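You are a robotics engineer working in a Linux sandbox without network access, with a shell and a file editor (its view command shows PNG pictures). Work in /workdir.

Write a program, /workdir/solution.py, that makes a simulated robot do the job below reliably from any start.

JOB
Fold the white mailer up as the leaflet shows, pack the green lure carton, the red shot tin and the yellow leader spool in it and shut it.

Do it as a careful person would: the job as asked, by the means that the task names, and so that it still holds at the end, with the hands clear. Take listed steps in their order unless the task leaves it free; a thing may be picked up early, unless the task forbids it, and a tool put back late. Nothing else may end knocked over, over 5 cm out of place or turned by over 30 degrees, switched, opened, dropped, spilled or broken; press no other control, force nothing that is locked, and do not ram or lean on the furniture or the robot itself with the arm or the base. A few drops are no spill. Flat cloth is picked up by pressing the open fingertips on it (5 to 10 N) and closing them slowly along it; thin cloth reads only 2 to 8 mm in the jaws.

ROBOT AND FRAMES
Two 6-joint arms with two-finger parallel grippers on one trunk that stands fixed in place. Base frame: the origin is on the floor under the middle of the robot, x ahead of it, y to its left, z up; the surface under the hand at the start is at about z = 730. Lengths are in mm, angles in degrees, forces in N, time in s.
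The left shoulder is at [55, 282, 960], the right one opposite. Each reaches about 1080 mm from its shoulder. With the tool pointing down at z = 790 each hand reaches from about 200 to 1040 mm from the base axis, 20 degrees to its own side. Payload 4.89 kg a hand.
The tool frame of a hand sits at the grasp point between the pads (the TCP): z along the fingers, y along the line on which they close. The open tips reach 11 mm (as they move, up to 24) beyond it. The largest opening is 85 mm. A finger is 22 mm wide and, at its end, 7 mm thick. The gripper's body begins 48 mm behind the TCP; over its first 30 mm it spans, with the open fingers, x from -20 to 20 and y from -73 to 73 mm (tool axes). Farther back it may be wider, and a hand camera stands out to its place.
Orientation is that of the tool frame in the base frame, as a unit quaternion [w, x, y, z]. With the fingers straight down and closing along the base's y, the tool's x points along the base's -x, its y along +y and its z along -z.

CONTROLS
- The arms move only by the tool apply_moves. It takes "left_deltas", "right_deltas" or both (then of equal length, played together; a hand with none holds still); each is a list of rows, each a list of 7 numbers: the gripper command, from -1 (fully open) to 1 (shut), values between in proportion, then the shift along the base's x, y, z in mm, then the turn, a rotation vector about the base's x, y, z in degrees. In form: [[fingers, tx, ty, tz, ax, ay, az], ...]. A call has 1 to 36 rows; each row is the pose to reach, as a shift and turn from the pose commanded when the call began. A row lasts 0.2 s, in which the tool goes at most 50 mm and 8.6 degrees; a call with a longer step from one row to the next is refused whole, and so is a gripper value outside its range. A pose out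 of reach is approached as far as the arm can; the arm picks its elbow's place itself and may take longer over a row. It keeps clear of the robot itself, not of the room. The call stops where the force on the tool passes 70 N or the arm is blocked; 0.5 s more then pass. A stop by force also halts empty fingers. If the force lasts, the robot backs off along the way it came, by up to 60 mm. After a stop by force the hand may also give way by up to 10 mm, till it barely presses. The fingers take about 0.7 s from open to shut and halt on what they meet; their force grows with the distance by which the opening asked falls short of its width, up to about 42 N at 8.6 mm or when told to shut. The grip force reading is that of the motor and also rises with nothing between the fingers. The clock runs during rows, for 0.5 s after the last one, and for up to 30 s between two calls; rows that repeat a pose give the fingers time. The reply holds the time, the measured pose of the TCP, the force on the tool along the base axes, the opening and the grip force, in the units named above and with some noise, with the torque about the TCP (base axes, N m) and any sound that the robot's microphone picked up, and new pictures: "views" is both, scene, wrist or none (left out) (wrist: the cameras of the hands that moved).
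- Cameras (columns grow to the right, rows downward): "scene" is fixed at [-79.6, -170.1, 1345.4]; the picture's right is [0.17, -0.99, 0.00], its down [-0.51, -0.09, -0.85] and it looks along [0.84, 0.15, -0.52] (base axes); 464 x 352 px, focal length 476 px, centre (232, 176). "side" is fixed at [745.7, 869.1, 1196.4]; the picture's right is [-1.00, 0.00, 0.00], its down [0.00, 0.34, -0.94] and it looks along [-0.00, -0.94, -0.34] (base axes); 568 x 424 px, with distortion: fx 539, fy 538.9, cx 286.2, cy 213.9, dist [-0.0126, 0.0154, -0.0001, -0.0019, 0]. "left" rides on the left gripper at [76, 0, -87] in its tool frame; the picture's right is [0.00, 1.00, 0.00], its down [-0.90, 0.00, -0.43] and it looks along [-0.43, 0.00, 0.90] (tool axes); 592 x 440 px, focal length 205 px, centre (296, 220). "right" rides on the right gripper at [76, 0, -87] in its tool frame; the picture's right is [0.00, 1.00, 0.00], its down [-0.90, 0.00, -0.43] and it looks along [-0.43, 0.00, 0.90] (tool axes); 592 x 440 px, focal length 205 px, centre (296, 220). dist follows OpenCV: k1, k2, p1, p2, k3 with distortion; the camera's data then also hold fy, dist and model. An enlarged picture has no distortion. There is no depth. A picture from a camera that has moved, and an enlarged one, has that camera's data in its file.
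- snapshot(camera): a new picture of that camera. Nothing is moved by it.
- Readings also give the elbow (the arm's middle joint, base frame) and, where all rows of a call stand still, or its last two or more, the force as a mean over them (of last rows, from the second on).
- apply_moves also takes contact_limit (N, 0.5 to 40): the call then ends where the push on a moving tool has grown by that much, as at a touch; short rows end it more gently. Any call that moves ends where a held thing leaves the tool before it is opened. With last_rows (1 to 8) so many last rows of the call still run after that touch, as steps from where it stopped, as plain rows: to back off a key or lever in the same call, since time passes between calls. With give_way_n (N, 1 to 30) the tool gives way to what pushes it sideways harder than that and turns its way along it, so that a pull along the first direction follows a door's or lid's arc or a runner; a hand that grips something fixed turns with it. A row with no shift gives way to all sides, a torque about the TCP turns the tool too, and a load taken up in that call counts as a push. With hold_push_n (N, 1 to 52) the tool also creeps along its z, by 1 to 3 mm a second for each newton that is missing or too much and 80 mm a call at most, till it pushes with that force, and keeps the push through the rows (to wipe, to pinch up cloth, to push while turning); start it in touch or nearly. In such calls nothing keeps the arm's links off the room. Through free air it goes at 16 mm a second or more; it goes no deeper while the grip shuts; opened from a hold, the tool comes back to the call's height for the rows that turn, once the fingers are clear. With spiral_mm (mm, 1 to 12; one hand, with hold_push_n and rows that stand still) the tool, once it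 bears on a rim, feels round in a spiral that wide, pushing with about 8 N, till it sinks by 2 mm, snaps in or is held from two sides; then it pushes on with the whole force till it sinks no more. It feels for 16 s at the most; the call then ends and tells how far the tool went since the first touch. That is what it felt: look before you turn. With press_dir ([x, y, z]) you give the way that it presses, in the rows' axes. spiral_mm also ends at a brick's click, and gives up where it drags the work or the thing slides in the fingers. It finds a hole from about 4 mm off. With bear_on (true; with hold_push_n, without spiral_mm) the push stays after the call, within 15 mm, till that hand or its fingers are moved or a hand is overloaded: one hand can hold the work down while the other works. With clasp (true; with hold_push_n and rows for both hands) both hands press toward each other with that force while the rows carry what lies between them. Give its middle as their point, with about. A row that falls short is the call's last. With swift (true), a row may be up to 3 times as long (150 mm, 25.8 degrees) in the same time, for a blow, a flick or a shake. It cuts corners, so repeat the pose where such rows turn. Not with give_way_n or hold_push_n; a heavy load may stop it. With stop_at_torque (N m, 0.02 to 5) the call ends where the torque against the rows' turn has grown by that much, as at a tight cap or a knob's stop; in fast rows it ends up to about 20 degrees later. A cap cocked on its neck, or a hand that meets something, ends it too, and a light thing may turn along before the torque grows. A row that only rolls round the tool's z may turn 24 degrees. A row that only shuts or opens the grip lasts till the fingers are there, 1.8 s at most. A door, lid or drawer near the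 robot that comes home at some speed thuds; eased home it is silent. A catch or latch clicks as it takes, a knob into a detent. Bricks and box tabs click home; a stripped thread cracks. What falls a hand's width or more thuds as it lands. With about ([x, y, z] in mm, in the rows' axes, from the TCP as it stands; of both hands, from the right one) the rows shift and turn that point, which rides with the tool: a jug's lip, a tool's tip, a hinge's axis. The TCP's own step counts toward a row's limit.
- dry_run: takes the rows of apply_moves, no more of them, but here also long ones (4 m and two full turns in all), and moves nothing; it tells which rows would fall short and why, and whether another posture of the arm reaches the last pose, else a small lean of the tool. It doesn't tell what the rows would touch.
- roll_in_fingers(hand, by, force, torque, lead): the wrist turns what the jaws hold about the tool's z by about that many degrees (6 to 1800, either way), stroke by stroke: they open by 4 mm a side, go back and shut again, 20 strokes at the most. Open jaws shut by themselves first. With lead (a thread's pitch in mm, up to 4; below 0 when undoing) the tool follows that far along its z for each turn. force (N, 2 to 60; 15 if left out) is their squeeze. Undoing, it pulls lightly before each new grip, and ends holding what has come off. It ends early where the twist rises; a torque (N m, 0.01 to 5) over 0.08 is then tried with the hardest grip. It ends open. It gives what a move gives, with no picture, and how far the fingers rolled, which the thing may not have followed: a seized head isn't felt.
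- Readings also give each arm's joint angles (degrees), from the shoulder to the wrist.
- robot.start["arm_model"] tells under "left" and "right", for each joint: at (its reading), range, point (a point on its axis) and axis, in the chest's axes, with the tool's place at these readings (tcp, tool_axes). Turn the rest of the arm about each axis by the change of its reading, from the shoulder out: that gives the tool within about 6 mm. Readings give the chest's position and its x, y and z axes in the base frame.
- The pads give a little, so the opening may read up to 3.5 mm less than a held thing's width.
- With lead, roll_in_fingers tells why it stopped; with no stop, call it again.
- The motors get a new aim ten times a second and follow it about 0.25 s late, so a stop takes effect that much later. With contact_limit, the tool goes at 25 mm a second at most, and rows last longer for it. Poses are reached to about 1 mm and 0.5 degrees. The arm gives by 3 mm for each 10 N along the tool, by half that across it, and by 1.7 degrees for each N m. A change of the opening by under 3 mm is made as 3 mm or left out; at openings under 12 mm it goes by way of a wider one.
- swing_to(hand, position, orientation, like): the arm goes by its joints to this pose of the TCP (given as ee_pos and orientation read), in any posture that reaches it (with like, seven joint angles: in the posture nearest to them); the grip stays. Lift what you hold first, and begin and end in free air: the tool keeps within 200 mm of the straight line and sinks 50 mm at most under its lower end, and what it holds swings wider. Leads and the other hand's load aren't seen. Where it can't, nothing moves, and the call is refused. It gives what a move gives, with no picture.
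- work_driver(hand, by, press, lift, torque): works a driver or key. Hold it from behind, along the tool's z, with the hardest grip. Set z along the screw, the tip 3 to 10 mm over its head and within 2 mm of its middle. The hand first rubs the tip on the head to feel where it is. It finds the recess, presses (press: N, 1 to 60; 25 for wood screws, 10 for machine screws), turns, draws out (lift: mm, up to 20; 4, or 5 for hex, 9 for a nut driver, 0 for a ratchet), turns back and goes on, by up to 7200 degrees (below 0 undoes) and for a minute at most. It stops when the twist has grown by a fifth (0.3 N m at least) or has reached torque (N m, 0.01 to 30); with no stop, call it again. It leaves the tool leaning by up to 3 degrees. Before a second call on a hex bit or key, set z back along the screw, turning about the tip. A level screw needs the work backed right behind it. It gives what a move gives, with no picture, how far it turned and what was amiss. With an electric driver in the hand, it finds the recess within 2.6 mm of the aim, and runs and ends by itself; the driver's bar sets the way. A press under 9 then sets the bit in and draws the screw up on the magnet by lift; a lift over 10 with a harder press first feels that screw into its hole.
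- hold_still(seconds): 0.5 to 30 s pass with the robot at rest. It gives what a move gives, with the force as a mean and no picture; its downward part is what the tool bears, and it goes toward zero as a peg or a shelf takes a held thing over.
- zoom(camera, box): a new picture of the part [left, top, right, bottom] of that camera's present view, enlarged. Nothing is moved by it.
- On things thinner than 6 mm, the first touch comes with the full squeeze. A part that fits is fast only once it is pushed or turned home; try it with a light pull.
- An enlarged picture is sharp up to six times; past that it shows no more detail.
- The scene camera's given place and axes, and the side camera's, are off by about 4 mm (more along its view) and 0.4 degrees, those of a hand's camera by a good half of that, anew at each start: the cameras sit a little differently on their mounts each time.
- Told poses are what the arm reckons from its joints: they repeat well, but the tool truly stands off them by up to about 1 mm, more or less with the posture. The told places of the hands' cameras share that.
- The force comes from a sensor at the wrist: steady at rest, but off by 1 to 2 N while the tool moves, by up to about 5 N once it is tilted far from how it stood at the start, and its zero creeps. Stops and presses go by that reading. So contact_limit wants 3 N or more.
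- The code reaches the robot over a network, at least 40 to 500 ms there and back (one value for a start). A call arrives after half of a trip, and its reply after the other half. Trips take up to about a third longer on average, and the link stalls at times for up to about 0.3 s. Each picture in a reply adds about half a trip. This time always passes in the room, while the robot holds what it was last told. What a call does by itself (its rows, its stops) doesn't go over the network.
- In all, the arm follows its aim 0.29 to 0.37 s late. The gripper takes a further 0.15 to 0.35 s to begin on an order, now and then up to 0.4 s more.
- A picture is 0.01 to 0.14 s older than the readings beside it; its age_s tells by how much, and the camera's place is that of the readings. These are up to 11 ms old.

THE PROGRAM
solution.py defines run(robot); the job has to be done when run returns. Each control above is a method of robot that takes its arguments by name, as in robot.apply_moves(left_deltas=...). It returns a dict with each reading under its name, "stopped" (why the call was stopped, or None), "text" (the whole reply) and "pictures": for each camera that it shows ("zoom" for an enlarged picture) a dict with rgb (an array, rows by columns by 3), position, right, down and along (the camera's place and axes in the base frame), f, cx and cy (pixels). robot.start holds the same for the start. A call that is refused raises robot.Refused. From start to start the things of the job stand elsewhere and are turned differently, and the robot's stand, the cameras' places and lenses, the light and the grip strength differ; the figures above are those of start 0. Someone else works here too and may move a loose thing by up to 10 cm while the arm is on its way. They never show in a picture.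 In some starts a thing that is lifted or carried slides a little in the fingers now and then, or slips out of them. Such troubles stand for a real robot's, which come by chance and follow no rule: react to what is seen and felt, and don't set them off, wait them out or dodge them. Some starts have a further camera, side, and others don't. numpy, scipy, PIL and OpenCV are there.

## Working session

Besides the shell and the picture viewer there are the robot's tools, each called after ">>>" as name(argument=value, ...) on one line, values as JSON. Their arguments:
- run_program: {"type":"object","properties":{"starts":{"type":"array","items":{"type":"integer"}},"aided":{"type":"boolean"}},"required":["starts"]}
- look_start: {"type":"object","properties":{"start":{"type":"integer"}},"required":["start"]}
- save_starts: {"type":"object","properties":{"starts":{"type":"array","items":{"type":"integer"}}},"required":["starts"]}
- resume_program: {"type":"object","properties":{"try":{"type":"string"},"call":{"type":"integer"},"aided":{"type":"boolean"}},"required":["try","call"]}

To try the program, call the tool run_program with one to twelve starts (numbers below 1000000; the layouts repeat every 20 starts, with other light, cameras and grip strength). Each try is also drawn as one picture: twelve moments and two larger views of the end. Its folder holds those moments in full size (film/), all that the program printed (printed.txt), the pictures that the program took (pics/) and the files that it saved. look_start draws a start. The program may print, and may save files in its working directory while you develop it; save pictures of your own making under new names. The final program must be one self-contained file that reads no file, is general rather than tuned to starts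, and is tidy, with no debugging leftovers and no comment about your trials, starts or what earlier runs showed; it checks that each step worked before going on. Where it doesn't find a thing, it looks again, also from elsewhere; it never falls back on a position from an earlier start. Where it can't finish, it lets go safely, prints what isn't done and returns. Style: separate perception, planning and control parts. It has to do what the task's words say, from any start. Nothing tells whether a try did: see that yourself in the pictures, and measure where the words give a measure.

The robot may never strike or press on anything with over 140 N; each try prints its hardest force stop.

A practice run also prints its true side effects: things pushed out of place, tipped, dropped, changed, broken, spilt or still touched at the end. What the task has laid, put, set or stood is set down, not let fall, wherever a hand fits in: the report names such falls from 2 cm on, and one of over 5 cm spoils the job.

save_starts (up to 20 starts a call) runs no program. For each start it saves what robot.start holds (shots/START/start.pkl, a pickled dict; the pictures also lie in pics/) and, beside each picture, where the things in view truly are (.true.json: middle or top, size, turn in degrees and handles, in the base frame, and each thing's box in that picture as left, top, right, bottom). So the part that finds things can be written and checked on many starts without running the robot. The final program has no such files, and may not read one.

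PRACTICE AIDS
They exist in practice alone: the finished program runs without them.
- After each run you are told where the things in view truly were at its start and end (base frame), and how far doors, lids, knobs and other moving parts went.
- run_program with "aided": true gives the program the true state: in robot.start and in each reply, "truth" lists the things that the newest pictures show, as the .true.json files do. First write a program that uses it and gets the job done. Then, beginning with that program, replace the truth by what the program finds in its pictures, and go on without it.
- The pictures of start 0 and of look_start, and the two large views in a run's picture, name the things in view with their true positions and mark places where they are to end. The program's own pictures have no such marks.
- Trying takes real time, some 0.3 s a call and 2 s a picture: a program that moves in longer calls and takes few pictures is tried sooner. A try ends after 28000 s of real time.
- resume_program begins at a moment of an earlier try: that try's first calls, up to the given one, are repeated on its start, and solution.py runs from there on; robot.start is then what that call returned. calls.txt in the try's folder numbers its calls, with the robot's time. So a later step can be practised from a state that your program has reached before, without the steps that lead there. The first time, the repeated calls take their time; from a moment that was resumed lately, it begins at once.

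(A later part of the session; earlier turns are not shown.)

```bash
cd /workdir && ls && wc -l src/* && cat mk.sh
```

```text
__pycache__
b.sh
dev
mk.sh
pics
runs
shots
solution.py
src
start0
tmp
  169 src/a_base.py
  333 src/b_see.py
  352 src/c_plan.py
  108 src/d_choose.py
   99 src/e_arms.py
  351 src/f_job.py
 1412 total
#!/bin/bash
# final:  ./mk.sh        dev: ./mk.sh dev [USE_TRUTH=1] [ZOOM=1] [UNTIL=99] [FROM=run:step]
cat src/*.py > solution.py
if [ "$1" = dev ]; then shift
  cat dev/hook.py >> solution.py; printf 'USE_TRUTH=0\nZOOM=0\nUNTIL=99\n' >> solution.py
  for a in "$@"; do case $a in
    FROM=*) python3 - "${a#FROM=}" >> solution.py <<'P'
import pickle,sys,glob
r,k=sys.argv[1].split(':'); d=pickle.load(open(glob.glob(f'runs/{r}*/states.pkl')[0],'rb'))[int(k)]; print('STATE=',repr(d)); print('resume at call',d['k'],file=sys.stderr)
P
    ;; *.py) cat $a >> solution.py;; *) echo "$a" >> solution.py;; esac; done
fi
python3 -m py_compile solution.py
```

```bash
cd /workdir && cat src/a_base.py src/b_see.py
```

```text
"""Fold the white mailer, pack the carton, the tin and the spool in it, and shut it.

Parts: geometry and the model of the mailer, perception, planning, control.

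Lengths are in mm and angles in degrees. The mailer's own frame has its origin on the table under the middle of the
mailer's floor, x toward its right wall, y toward its lid and z up. A hand's pose is the place of its shut fingertips
and the matrix of its tool axes.
"""
import re
from collections import namedtuple
from itertools import product

import cv2
import numpy as np
from scipy.spatial.transform import Rotation

# ======================================================================================================================
# Geometry and the model of the mailer
# ======================================================================================================================

X, Y, Z = np.eye(3)
TABLE = 730.0
LEFT, RIGHT = -1, 1
NAME = {LEFT: 'left', RIGHT: 'right'}


def vec(*values):
    return np.array(values, float)


def unit(v):
    return v / np.linalg.norm(v, axis=-1, keepdims=True)


def cos_sin(angle):
    return np.cos(np.radians(angle)), np.sin(np.radians(angle))


def heading(angle):
    return vec(*cos_sin(angle), 0)


def wrap(angle, period=360):
    return (angle + period / 2) % period - period / 2


def rot(axis, angle):
    x, y, z = unit(np.asarray(axis, float))
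    cross = np.array([[0, -z, y], [z, 0, -x], [-y, x, 0]])
    c, s = cos_sin(angle)
    return np.eye(3) + s * cross + (1 - c) * cross @ cross


def box_distance(*gaps):
    """Distance from a box, negative inside it, from the gaps to its faces along each axis."""
    gaps = np.array(np.broadcast_arrays(*gaps))
    return np.linalg.norm(np.maximum(gaps, 0), axis=0) + np.minimum(gaps.max(0), 0)


class Frame:
    """A place on the table and a turn about the vertical, in the base frame."""

    def __init__(self, x, y, yaw):
        self.x, self.y, self.yaw = x, y, yaw
        self.origin, self.axes = vec(x, y, TABLE), rot(Z, yaw)

    def to_base(self, points):
        return points @ self.axes.T + self.origin

    def from_base(self, points):
        return (points - self.origin) @ self.axes

    def moved(self, dx, dy, turn=0.0):
        return Frame(*self.to_base(vec(dx, dy, 0))[:2], self.yaw + turn)

    def offset(self, other):
        """Shift and turn that lead from this frame to the other."""
        return vec(*self.from_base(other.origin)[:2], wrap(other.yaw - self.yaw))


MID = 1.5                       # half the card's thickness: the creases turn about its middle
HX, HY = 93.2, 56.4             # the creases round the floor
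WALL, STRIP = 63.0, 6.7         # height of the walls, width of a side wall's top
LID, TUCK = 109.6, 56.5         # lengths of the lid and of its tuck flap
LID_X, EAR_X = 82.0, 90.0       # the creases of the lid's wings and of the ears
RIM = MID + WALL

Panel = namedtuple('Panel', 'parent hinge outward outline')


def part(kind, side):
    return f'{NAME[side]} {kind}'


def make_panels():
    """The panels of the flat blank: what each hangs on, a point on its crease, its way out, its outline."""
    def arc(x, y, radius, start, end):
        return [(x + radius * c, y + radius * s) for c, s in zip(*cos_sin(np.linspace(start, end, 6)))]

    def both(half):
        return half + [(-x, y) for x, y in half[::-1]]

    wall, lid = HY + WALL, HY + WALL + LID
    top, inner = HX + WALL, HX + WALL + STRIP
    ear = [(EAR_X, 58.9), (141, 58.9), (141, 102.4), (117, 115.4), (EAR_X, 116.9)]
    wing = [(LID_X, 122), (103, 128.3), (121, 144), (135, 168), (135, 204), (LID_X, 221.6)]
    tab = [(inner, 53.5), (223.5, 50.5), (223.5, 40), (226.5, 39), (226.5, 20), (223.5, 19)]
    panels = {
        'floor': Panel(None, None, None, both([(HX, -HY), (HX, HY)])),
        'front': Panel('floor', -HY * Y, -Y, both([(EAR_X, -HY), (EAR_X, -wall)] + arc(0, -wall, 10.5, 0, 80))),
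        'back': Panel('floor', HY * Y, Y, both([(EAR_X, HY), (EAR_X, wall)])),
        'lid': Panel('back', wall * Y, Y, both([(LID_X, wall), (LID_X, lid)])),
        'tuck': Panel('lid', lid * Y, Y, both([(77, lid)] + arc(55, lid + TUCK - 22, 22, 0, 90)))}
    for side in (LEFT, RIGHT):
        for kind, parent, crease, outline in (
                ('front ear', 'front', EAR_X, [(x, -y) for x, y in ear]),
                ('back ear', 'back', EAR_X, ear),
                ('wing', 'lid', LID_X, wing),
                ('outer', 'floor', HX, [(HX, -57.5), (top, -57.5), (top, 57.5), (HX, 57.5)]),
                ('top', part('outer', side), top, [(top, -55), (inner, -55), (inner, 55), (top, 55)]),
                ('inner', part('top', side), inner, tab + [(x, -y) for x, y in tab[::-1]])):
            panels[part(kind, side)] = Panel(parent, side * crease * X, side * X, [(side * x, y) for x, y in outline])
    return panels


PANELS = make_panels()


def fold_panels(angles):
    """Rotations and shifts that take each panel from the flat blank to its place at these crease angles."""
    placed = {}
    for name, panel in PANELS.items():
        if panel.parent is None:
            placed[name] = np.eye(3), np.zeros(3)
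            continue
        turn, hinge = rot(np.cross(panel.outward, Z), angles.get(name, 0)), panel.hinge + MID * Z
        base_turn, base_shift = placed[panel.parent]
        placed[name] = base_turn @ turn, base_turn @ (hinge - turn @ hinge) + base_shift
    return np.array([p[0] for p in placed.values()]), np.array([p[1] for p in placed.values()])


class Mailer:
    """What is believed of the mailer: its frame and the angles of its creases (0 is flat)."""

    def __init__(self, frame, angles=()):
        self.frame, self.angles = frame, dict(angles)


def card_points(angles):
    """Points round all panels at these crease angles, in the mailer's frame."""
    points = []
    for panel, turn, shift in zip(PANELS.values(), *fold_panels(angles)):
        corners = np.insert(panel.outline, 2, MID, 1)
        for a, b in zip(corners, np.roll(corners, -1, 0)):
            points += list(np.linspace(a, b, int(np.linalg.norm(b - a) / 35) + 1, endpoint=False) @ turn.T + shift)
    return np.array(points)


Item = namedtuple('Item', 'name colour length width height is_round')
ITEMS = (Item('green lure carton', 'green', 105, 36, 17, False),
         Item('red shot tin', 'red', 64, 44, 16, False),
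         Item('yellow leader spool', 'yellow', 52, 52, 16, True))


def item_outline(item):
    """Points round an item's foot, in its own frame."""
    if item.is_round:
        return np.array([heading(a) * item.width / 2 for a in range(0, 360, 15)])
    return np.array([(x * item.length / 2, y * item.width / 2, 0) for x, y in ((1, 1), (-1, 1), (-1, -1), (1, -1))])


# ======================================================================================================================
# Perception
# ======================================================================================================================

class View:
    """A picture with its camera. `mount` is a shift (mm) and a turn (degrees) of the camera in its own axes."""

    def __init__(self, camera, picture):
        self.camera, self.data = camera, picture
        self.rgb = np.asarray(picture['rgb'], np.float32)
        self.position = np.asarray(picture['position'], float)
        self.axes = np.array([picture['right'], picture['down'], picture['along']], float)
        self.blue = cv2.GaussianBlur(self.rgb[..., 2], (0, 0), 0.5)

    def eye(self, mount):
        return self.position + mount[:3] @ self.axes

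    def project(self, points, mount):
        """Pixels of points in the base frame; those behind the camera land far outside the picture."""
        local = (points - self.eye(mount)) @ self.axes.T
        local = local - np.cross(np.radians(mount[3:6]), local)
        depth = np.maximum(local[..., 2], 1e-3)
        x, y = np.clip(local[..., 0] / depth, -3, 3), np.clip(local[..., 1] / depth, -3, 3)
        data = self.data
        if data.get('dist') is not None:
            k1, k2, p1, p2, k3 = data['dist']
            r2 = np.minimum(x * x + y * y, 1.5)
            gain = 1 + k1 * r2 + k2 * r2 ** 2 + k3 * r2 ** 3
            x, y = x * gain + 2 * p1 * x * y + p2 * (r2 + 2 * x * x), y * gain + 2 * p2 * x * y + p1 * (r2 + 2 * y * y)
        return np.stack([data['cx'] + data['f'] * x, data['cy'] + data.get('fy', data['f']) * y], -1) - 0.5

    def contains(self, pixels, border=3):
        height, width = self.blue.shape
        return np.all((pixels > border) & (pixels < (width - 1 - border, height - 1 - border)), -1)


def sample(image, pixels):
    """The image's values at a two-dimensional array of pixels; 0 outside."""
    return cv2.remap(image, np.ascontiguousarray(pixels, np.float32), None, cv2.INTER_LINEAR)


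def colours(rgb):
    """Masks of the colours that matter here."""
    red, green, blue = np.moveaxis(rgb, -1, 0) + 1
    g, b = green / red, blue / red
    return {'wood': (red > 35) & (g > 0.36) & (g < 0.70) & (g - b > 0.19),
            'white': (blue > 85) & (b > 0.74) & (b < 1.25) & (g > 0.85) & (g < 1.15),
            'red': (red > 60) & (g < 0.62) & (g - b < 0.17),
            'yellow': (red > 85) & (g > 0.76) & (g < 1.2) & (b < 0.45),
            'green': (green > 18) & (g > 1.35) & (green > 0.95 * blue),
            'dark': rgb.max(-1) < 35}


class Grid:
    """A raster over the table, in the base frame."""

    def __init__(self, low, high, step):
        self.low, self.step = np.asarray(low, float), step
        self.xy = np.stack(np.meshgrid(*(np.arange(a, b, step) for a, b in zip(low, high))), -1).astype(float)

    def at(self, height):
        return np.dstack([self.xy, np.full(self.xy.shape[:2], TABLE + height)])

    def cells(self, points):
        return (points[..., :2] - self.low) / self.step

    def filled(self, outlines):
        mask = np.zeros(self.xy.shape[:2], np.uint8)
        for outline in outlines:
            cv2.fillPoly(mask, [np.round(self.cells(outline) * 16).astype(np.int32)], 1, shift=4)
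        return mask


def paint(outlines, yaw, step, radius):
    """A square mask, centred on the origin, of outlines turned by yaw."""
    half = int(radius / step) * step
    turn = rot(Z, yaw)[:2, :2]
    return Grid((-half, -half), (half + 1, half + 1), step).filled([np.array(o)[:, :2] @ turn.T for o in outlines])


def outline_match(evidence, outlines, yaws, step, radius, band):
    """The cell and yaw at which the evidence is highest just inside the outlines and lowest just outside; the score."""
    best = (-np.inf, None, None)
    for yaw in yaws:
        body = paint(outlines, yaw, step, radius)
        inner, outer = body - cv2.erode(body, None, iterations=band), cv2.dilate(body, None, iterations=band) - body
        kernel = (inner / inner.sum() - outer / outer.sum()).astype(np.float32)
        score = cv2.filter2D(evidence, -1, kernel, borderType=cv2.BORDER_CONSTANT) / 2
        if score.max() > best[0]:
            best = float(score.max()), np.unravel_index(score.argmax(), score.shape), yaw
    return best


class Outline:
    """Points along the edges of all panels, and which of them a camera can make out."""

    def __init__(self):
        self.labels = np.full((620, 620), -1, np.int16)
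        for index, panel in enumerate(PANELS.values()):
            self.labels[paint([panel.outline], 0, 1, 310)[:620, :620] > 0] = index
        names = list(PANELS)
        parents = np.array([names.index(p.parent) if p.parent else -2 for p in PANELS.values()] + [-2])
        points, normals, owners = [], [], []
        for index, panel in enumerate(PANELS.values()):
            corners = np.array(panel.outline, float)
            sense = np.sign(cv2.contourArea(corners.astype(np.float32), True))
            for a, b in zip(corners, np.roll(corners, -1, 0)):
                count = max(int(np.linalg.norm(b - a) / 5), 1)
                points += [(*(a + (b - a) * (k + 0.5) / count), MID) for k in range(count)]
                normals += [sense * unit(vec(b[1] - a[1], a[0] - b[0], 0))] * count
                owners += [index] * count
        self.points, self.normals, self.owners = np.array(points), np.array(normals), np.array(owners)
        beside = self.label(self.points + 1.2 * self.normals)
        self.crease = (parents[beside] == self.owners) | (parents[self.owners] == beside)

    def label(self, points):
        cells = np.clip(np.round(points[..., :2]).astype(int) + 310, 0, 619)
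        return self.labels[cells[..., 1], cells[..., 0]]

    def first_hit(self, eye, points, turns, shifts):
        """How far along the rays from the eye through the points the first panel lies (1 is at the point)."""
        start = np.einsum('pi,pij->pj', eye - shifts, turns)[:, None]
        rays = (points - eye) @ turns
        reach = (MID - start[..., 2]) / np.where(abs(rays[..., 2]) < 1e-6, 1e-6, rays[..., 2])
        on_panel = self.label(start + np.clip(reach, -9, 9)[..., None] * rays) == np.arange(len(turns))[:, None]
        return np.where(on_panel & (reach > 0), reach, np.inf).min(0)

    def seen(self, mailer, eye, only=None):
        """Edges where white card ends for this eye: (panel, point and direction on the flat blank, a point inside)."""
        keep = slice(None) if only is None else np.isin(self.owners, [list(PANELS).index(n) for n in only])
        owners, points, normals, crease = self.owners[keep], self.points[keep], self.normals[keep], self.crease[keep]
        turns, shifts = fold_panels(mailer.angles)
        eye = mailer.frame.from_base(eye)
        toward = unit(np.einsum('ni,nij->nj', eye - shifts[owners], turns[owners]) - points)
        along = np.cross(Z, normals)
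        across = unit(np.cross(along, toward)) * np.sign(toward[:, 2:])
        edge = points + MID * np.where(crease[:, None], across, np.sign(toward[:, 2:]) * Z)

        def hit(flat):
            return self.first_hit(eye, np.einsum('nij,nj->ni', turns[owners], flat) + shifts[owners], turns, shifts)

        open_to_view = (hit(edge - 2.5 * normals) > 0.975) & (hit(edge + 2 * across) > 0.975)
        silhouette = np.isinf(hit(edge + 3 * across))
        cut_face = ~crease & (np.sum(toward * normals, 1) > 0.35)
        good = open_to_view & (abs(toward[:, 2]) > 0.12) & (silhouette | cut_face)
        return owners[good], edge[good], along[good], (edge - across)[good]


Edges = namedtuple('Edges', 'view owners points pixels normals')


class Eyes:
    """Finds the mailer and the items in pictures, and learns how the hands' cameras sit on their mounts."""

    MOUNT_SPREAD = vec(2, 2, 2, 0.3, 0.3, 0.3)
    BLOOM = 0.4                 # pixels by which white spills over its edge

    def __init__(self):
        self.outline = Outline()
        self.mounts = {camera: np.zeros(6) for camera in ('left', 'right', 'scene', 'side')}

    def from_above(self, view, points):
        """The view's colour masks at a raster of points."""
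        pixels = view.project(points, self.mounts[view.camera])
        masks = colours(sample(view.rgb, pixels))
        inside = view.contains(pixels, 1)
        return {name: mask & inside for name, mask in masks.items()} | {'seen': inside & ~masks['dark']}

    def find_blank(self, views):
        """The frame in which the flat blank's outline best parts white from wood, and how well it does (0 to 1)."""
        grid = Grid((0, -800), (1200, 800), 6)
        masks = [self.from_above(view, grid.at(2 * MID)) for view in views]
        wood, white = (sum(m[name].astype(np.float32) for m in masks) for name in ('wood', 'white'))
        evidence = (white - wood) / np.maximum(white + wood, 1)
        score, cell, yaw = outline_match(evidence, [p.outline for p in PANELS.values()], range(0, 360, 4), 6, 330, 2)
        return Frame(*grid.xy[cell], yaw), score

    def find_item(self, item, views, table):
        """The frame of an item on the table, or None. Its colour finds it, its outline against the wood places it."""
        best, on_table = (0.45, None), table.inside(table.grid.at(0)) > -20
        for view in views:
            spots = self.from_above(view, table.grid.at(item.height))[item.colour] & on_table
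            count, _, stats, middles = cv2.connectedComponentsWithStats(spots.astype(np.uint8))
            for index in sorted(range(1, count), key=lambda i: -stats[i, cv2.CC_STAT_AREA])[:3]:
                if stats[index, cv2.CC_STAT_AREA] * table.grid.step ** 2 > 300:
                    spot = table.grid.low + middles[index] * table.grid.step
                    best = max(best, self.place_item(item, view, spot), key=lambda found: found[0])
        return best[1]

    def place_item(self, item, view, spot):
        """How well the item's outline fits near a spot, and where."""
        grid = Grid(spot - item.length - 10, spot + item.length + 10, 2)
        top, waist = (self.from_above(view, grid.at(item.height * share)) for share in (1, 0.4))
        own = top[item.colour] | top['white'] | top['yellow'] if item.colour == 'green' else top[item.colour]
        bare = top['wood'] | waist['wood']
        evidence = (own & ~bare) - 1.0 * bare - 0.5 * (~own & ~bare & top['seen'])
        yaws = [0] if item.is_round else range(0, 180, 3)
        score, cell, yaw = outline_match(evidence.astype(np.float32), [item_outline(item)], yaws, 2, item.length * 0.7 + 10, 4)
        frame = Frame(*grid.xy[cell], yaw)
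        share = top[item.colour][grid.filled([frame.to_base(item_outline(item))]) > 0].mean()
        return score * (share > (0.15 if item.colour == 'green' else 0.55)), frame

    @staticmethod
    def placed(mailer, owners, points):
        turns, shifts = fold_panels(mailer.angles)
        return mailer.frame.to_base(np.einsum('nij,nj->ni', turns[owners], points) + shifts[owners])

    def expected_edges(self, mailer, view, only=None):
        """Where the mailer's edges should be in the view, leaving out those that the black hands hide."""
        mount = self.mounts[view.camera]
        owners, points, along, inside = self.outline.seen(mailer, view.eye(mount), only)
        pixels, ahead, inner = (view.project(self.placed(mailer, owners, p), mount)
                                for p in (points, points + along, inside))
        normals = unit((ahead - pixels)[:, ::-1] * (1, -1) + 1e-9)
        normals *= np.sign(np.sum(normals * (pixels - inner), 1))[:, None]
        keep = view.contains(pixels)
        if keep.any():
            around = sample(view.rgb, pixels[:, None] + normals[:, None] * vec(-5, -2.5)[:, None])
            keep &= around.max((1, 2)) > 32
        return Edges(view, owners[keep], points[keep], pixels[keep], normals[keep])

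    @staticmethod
    def contrast(edges, reach):
        """How sharply white ends (0 to 1) at offsets across the edges; also the offsets and the blue's slope there."""
        offsets = np.arange(-reach - 1.5, reach + 1.6, 0.5)
        blue = sample(edges.view.blue, edges.pixels[:, None] + edges.normals[:, None] * offsets[:, None])
        inside, outside = blue[:, :-6], np.minimum(blue[:, 5:-1], blue[:, 6:])
        strength = np.clip(np.log((inside + 12) / (outside + 12)) / 0.6, 0, 1) * (inside > 45)
        return strength, offsets[3:-3], blue[:, 2:-4] - blue[:, 4:-2]

    def found_edges(self, edges, reach):
        """The edges moved to where the picture has them; those without a clear step there are left out."""
        if not len(edges.pixels):
            return edges
        strength, offsets, slope = self.contrast(edges, reach)
        peaks = (slope[:, 1:-1] >= slope[:, :-2]) & (slope[:, 1:-1] > slope[:, 2:]) & (slope[:, 1:-1] > 6)
        merit = peaks * strength[:, 1:-1] * (1 - 0.3 * abs(offsets[1:-1]) / reach)
        rows, best = np.arange(len(merit)), merit.argmax(1) + 1
        before, peak, after = (slope[rows, best + k] for k in (-1, 0, 1))
        offset = offsets[best] + 0.25 * (after - before) / np.maximum(2 * peak - before - after, 1e-3)
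        keep = merit.max(1) > 0.35
        pixels = edges.pixels + edges.normals * (offset[:, None] - self.BLOOM)
        return Edges(edges.view, edges.owners[keep], edges.points[keep], pixels[keep], edges.normals[keep])

    def fit(self, mailer, views, creases=(), reaches=(8, 4, 2.5), calibrate=False):
        """Fits the mailer's frame and the named creases to the views' edges, with `calibrate` the mounts too."""
        cameras = sorted({view.camera for view in views}) if calibrate else []
        spread = np.concatenate([(30, 30, 10), [8] * len(creases)] + [self.MOUNT_SPREAD] * len(cameras))
        prior = np.concatenate([(0, 0, 0), [mailer.angles.get(c, 0) for c in creases], np.zeros(6 * len(cameras))])
        values = np.concatenate([prior[:3 + len(creases)]] + [self.mounts[c] for c in cameras])

        def unpack(v):
            mounts = dict(zip(cameras, v[3 + len(creases):].reshape(-1, 6)))
            return Mailer(mailer.frame.moved(*v[:3]), mailer.angles | dict(zip(creases, v[3:]))), self.mounts | mounts

        def errors(v, found):
            guess, mounts = unpack(v)
            return np.concatenate([
                np.sum((e.view.project(self.placed(guess, e.owners, e.points), mounts[e.view.camera]) - e.pixels)
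                       * e.normals, 1) for e in found])

        for reach in reaches:
            guess, self.mounts = unpack(values)
            found = [self.found_edges(self.expected_edges(guess, view), reach) for view in views]
            error = errors(values, found)
            slopes = np.array([errors(values + step, found) - error for step in 0.01 * np.eye(len(values))]).T / 0.01
            change = np.zeros(len(values))
            for scale in np.geomspace(reach / 2, 0.6, 8):
                weights = 1 / (1 + ((error + slopes @ change) / scale) ** 2) / 4
                change = -np.linalg.solve((slopes.T * weights) @ slopes + np.diag(spread ** -2.0),
                                          (slopes.T * weights) @ error + (values - prior) / spread ** 2)
            values = values + change
        guess, self.mounts = unpack(values)
        return guess

    def support(self, mailer, views, only=None, reach=1.5):
        """For each expected edge point, how clearly the views show it (0 to 1)."""
        expected = [self.expected_edges(mailer, view, only) for view in views]
        return np.concatenate([self.contrast(e, reach)[0].max(1) for e in expected if len(e.pixels)] + [np.zeros(0)])

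    def agreement(self, mailer, views, only=None):
        """The share of the expected edges that the views show."""
        support = self.support(mailer, views, only)
        return support.sum() / (len(support) + 3)


class Table:
    """The table's top and the leaflet that stands at its far edge, seen while the blank lies flat in the frame `home`.

    Both are rectangles in `frame`, which is `home` turned to lie along the table.
    """

    LEAFLET_LEAN = 0.45         # how far the leaflet recedes for each mm of height

    def __init__(self, eyes, views, home):
        def opened(mask, radius):
            disc = cv2.getStructuringElement(cv2.MORPH_ELLIPSE, (radius // 2 + 1,) * 2)
            return cv2.morphologyEx(mask.astype(np.uint8), cv2.MORPH_OPEN, disc)

        self.grid = grid = Grid(home.origin[:2] - 700, home.origin[:2] + 700, 4)
        masks = [eyes.from_above(view, grid.at(0)) for view in views]
        wood, seen = (sum(m[name].astype(int) for m in masks) for name in ('wood', 'seen'))
        blank = grid.filled([home.to_base(np.insert(p.outline, 2, 0, 1)) for p in PANELS.values()])
        blank = cv2.dilate(blank, None, iterations=2) > 0
        bare = (wood >= 2) & (2 * wood > seen)
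        labels = cv2.connectedComponents(opened(bare | blank, 16))[1]
        bare &= labels == labels[tuple(np.array(labels.shape) // 2)]
        near = bare & (np.linalg.norm(grid.at(0) - home.origin, axis=-1) < 360)
        turn = cv2.minAreaRect(grid.xy[near].astype(np.float32))[2] - home.yaw
        self.frame = home.moved(0, 0, wrap(turn, 90))
        x, y, _ = np.moveaxis(self.frame.from_base(grid.at(0)), -1, 0)
        self.low, self.high = vec(x[bare].min(), y[near].min()), vec(x[near].max(), y[near].max())
        covered = opened((self.inside(grid.at(0)) > 0) & (wood < 1 + seen // 4) & ~blank, 56) > 0
        self.leaflet = None
        if covered.any():
            self.leaflet = x[covered].min(), x[covered].max(), 2 * np.median(y[covered]) - self.high[1]

    def inside(self, points):
        """How far points of the base frame lie inside the table's edge."""
        local = self.frame.from_base(points)[..., :2]
        return np.minimum(local - self.low, self.high - local).min(-1)

    def before_far_edge(self, points):
        return self.high[1] - self.frame.from_base(points)[..., 1]

    def from_leaflet(self, points):
        x, y, z = np.moveaxis(self.frame.from_base(points), -1, 0)
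        if self.leaflet is None:
            return np.full(x.shape, np.inf)
        left, right, front = self.leaflet
        return box_distance(np.maximum(left - x, x - right), (front + self.LEAFLET_LEAN * z - y) * 0.9)
```

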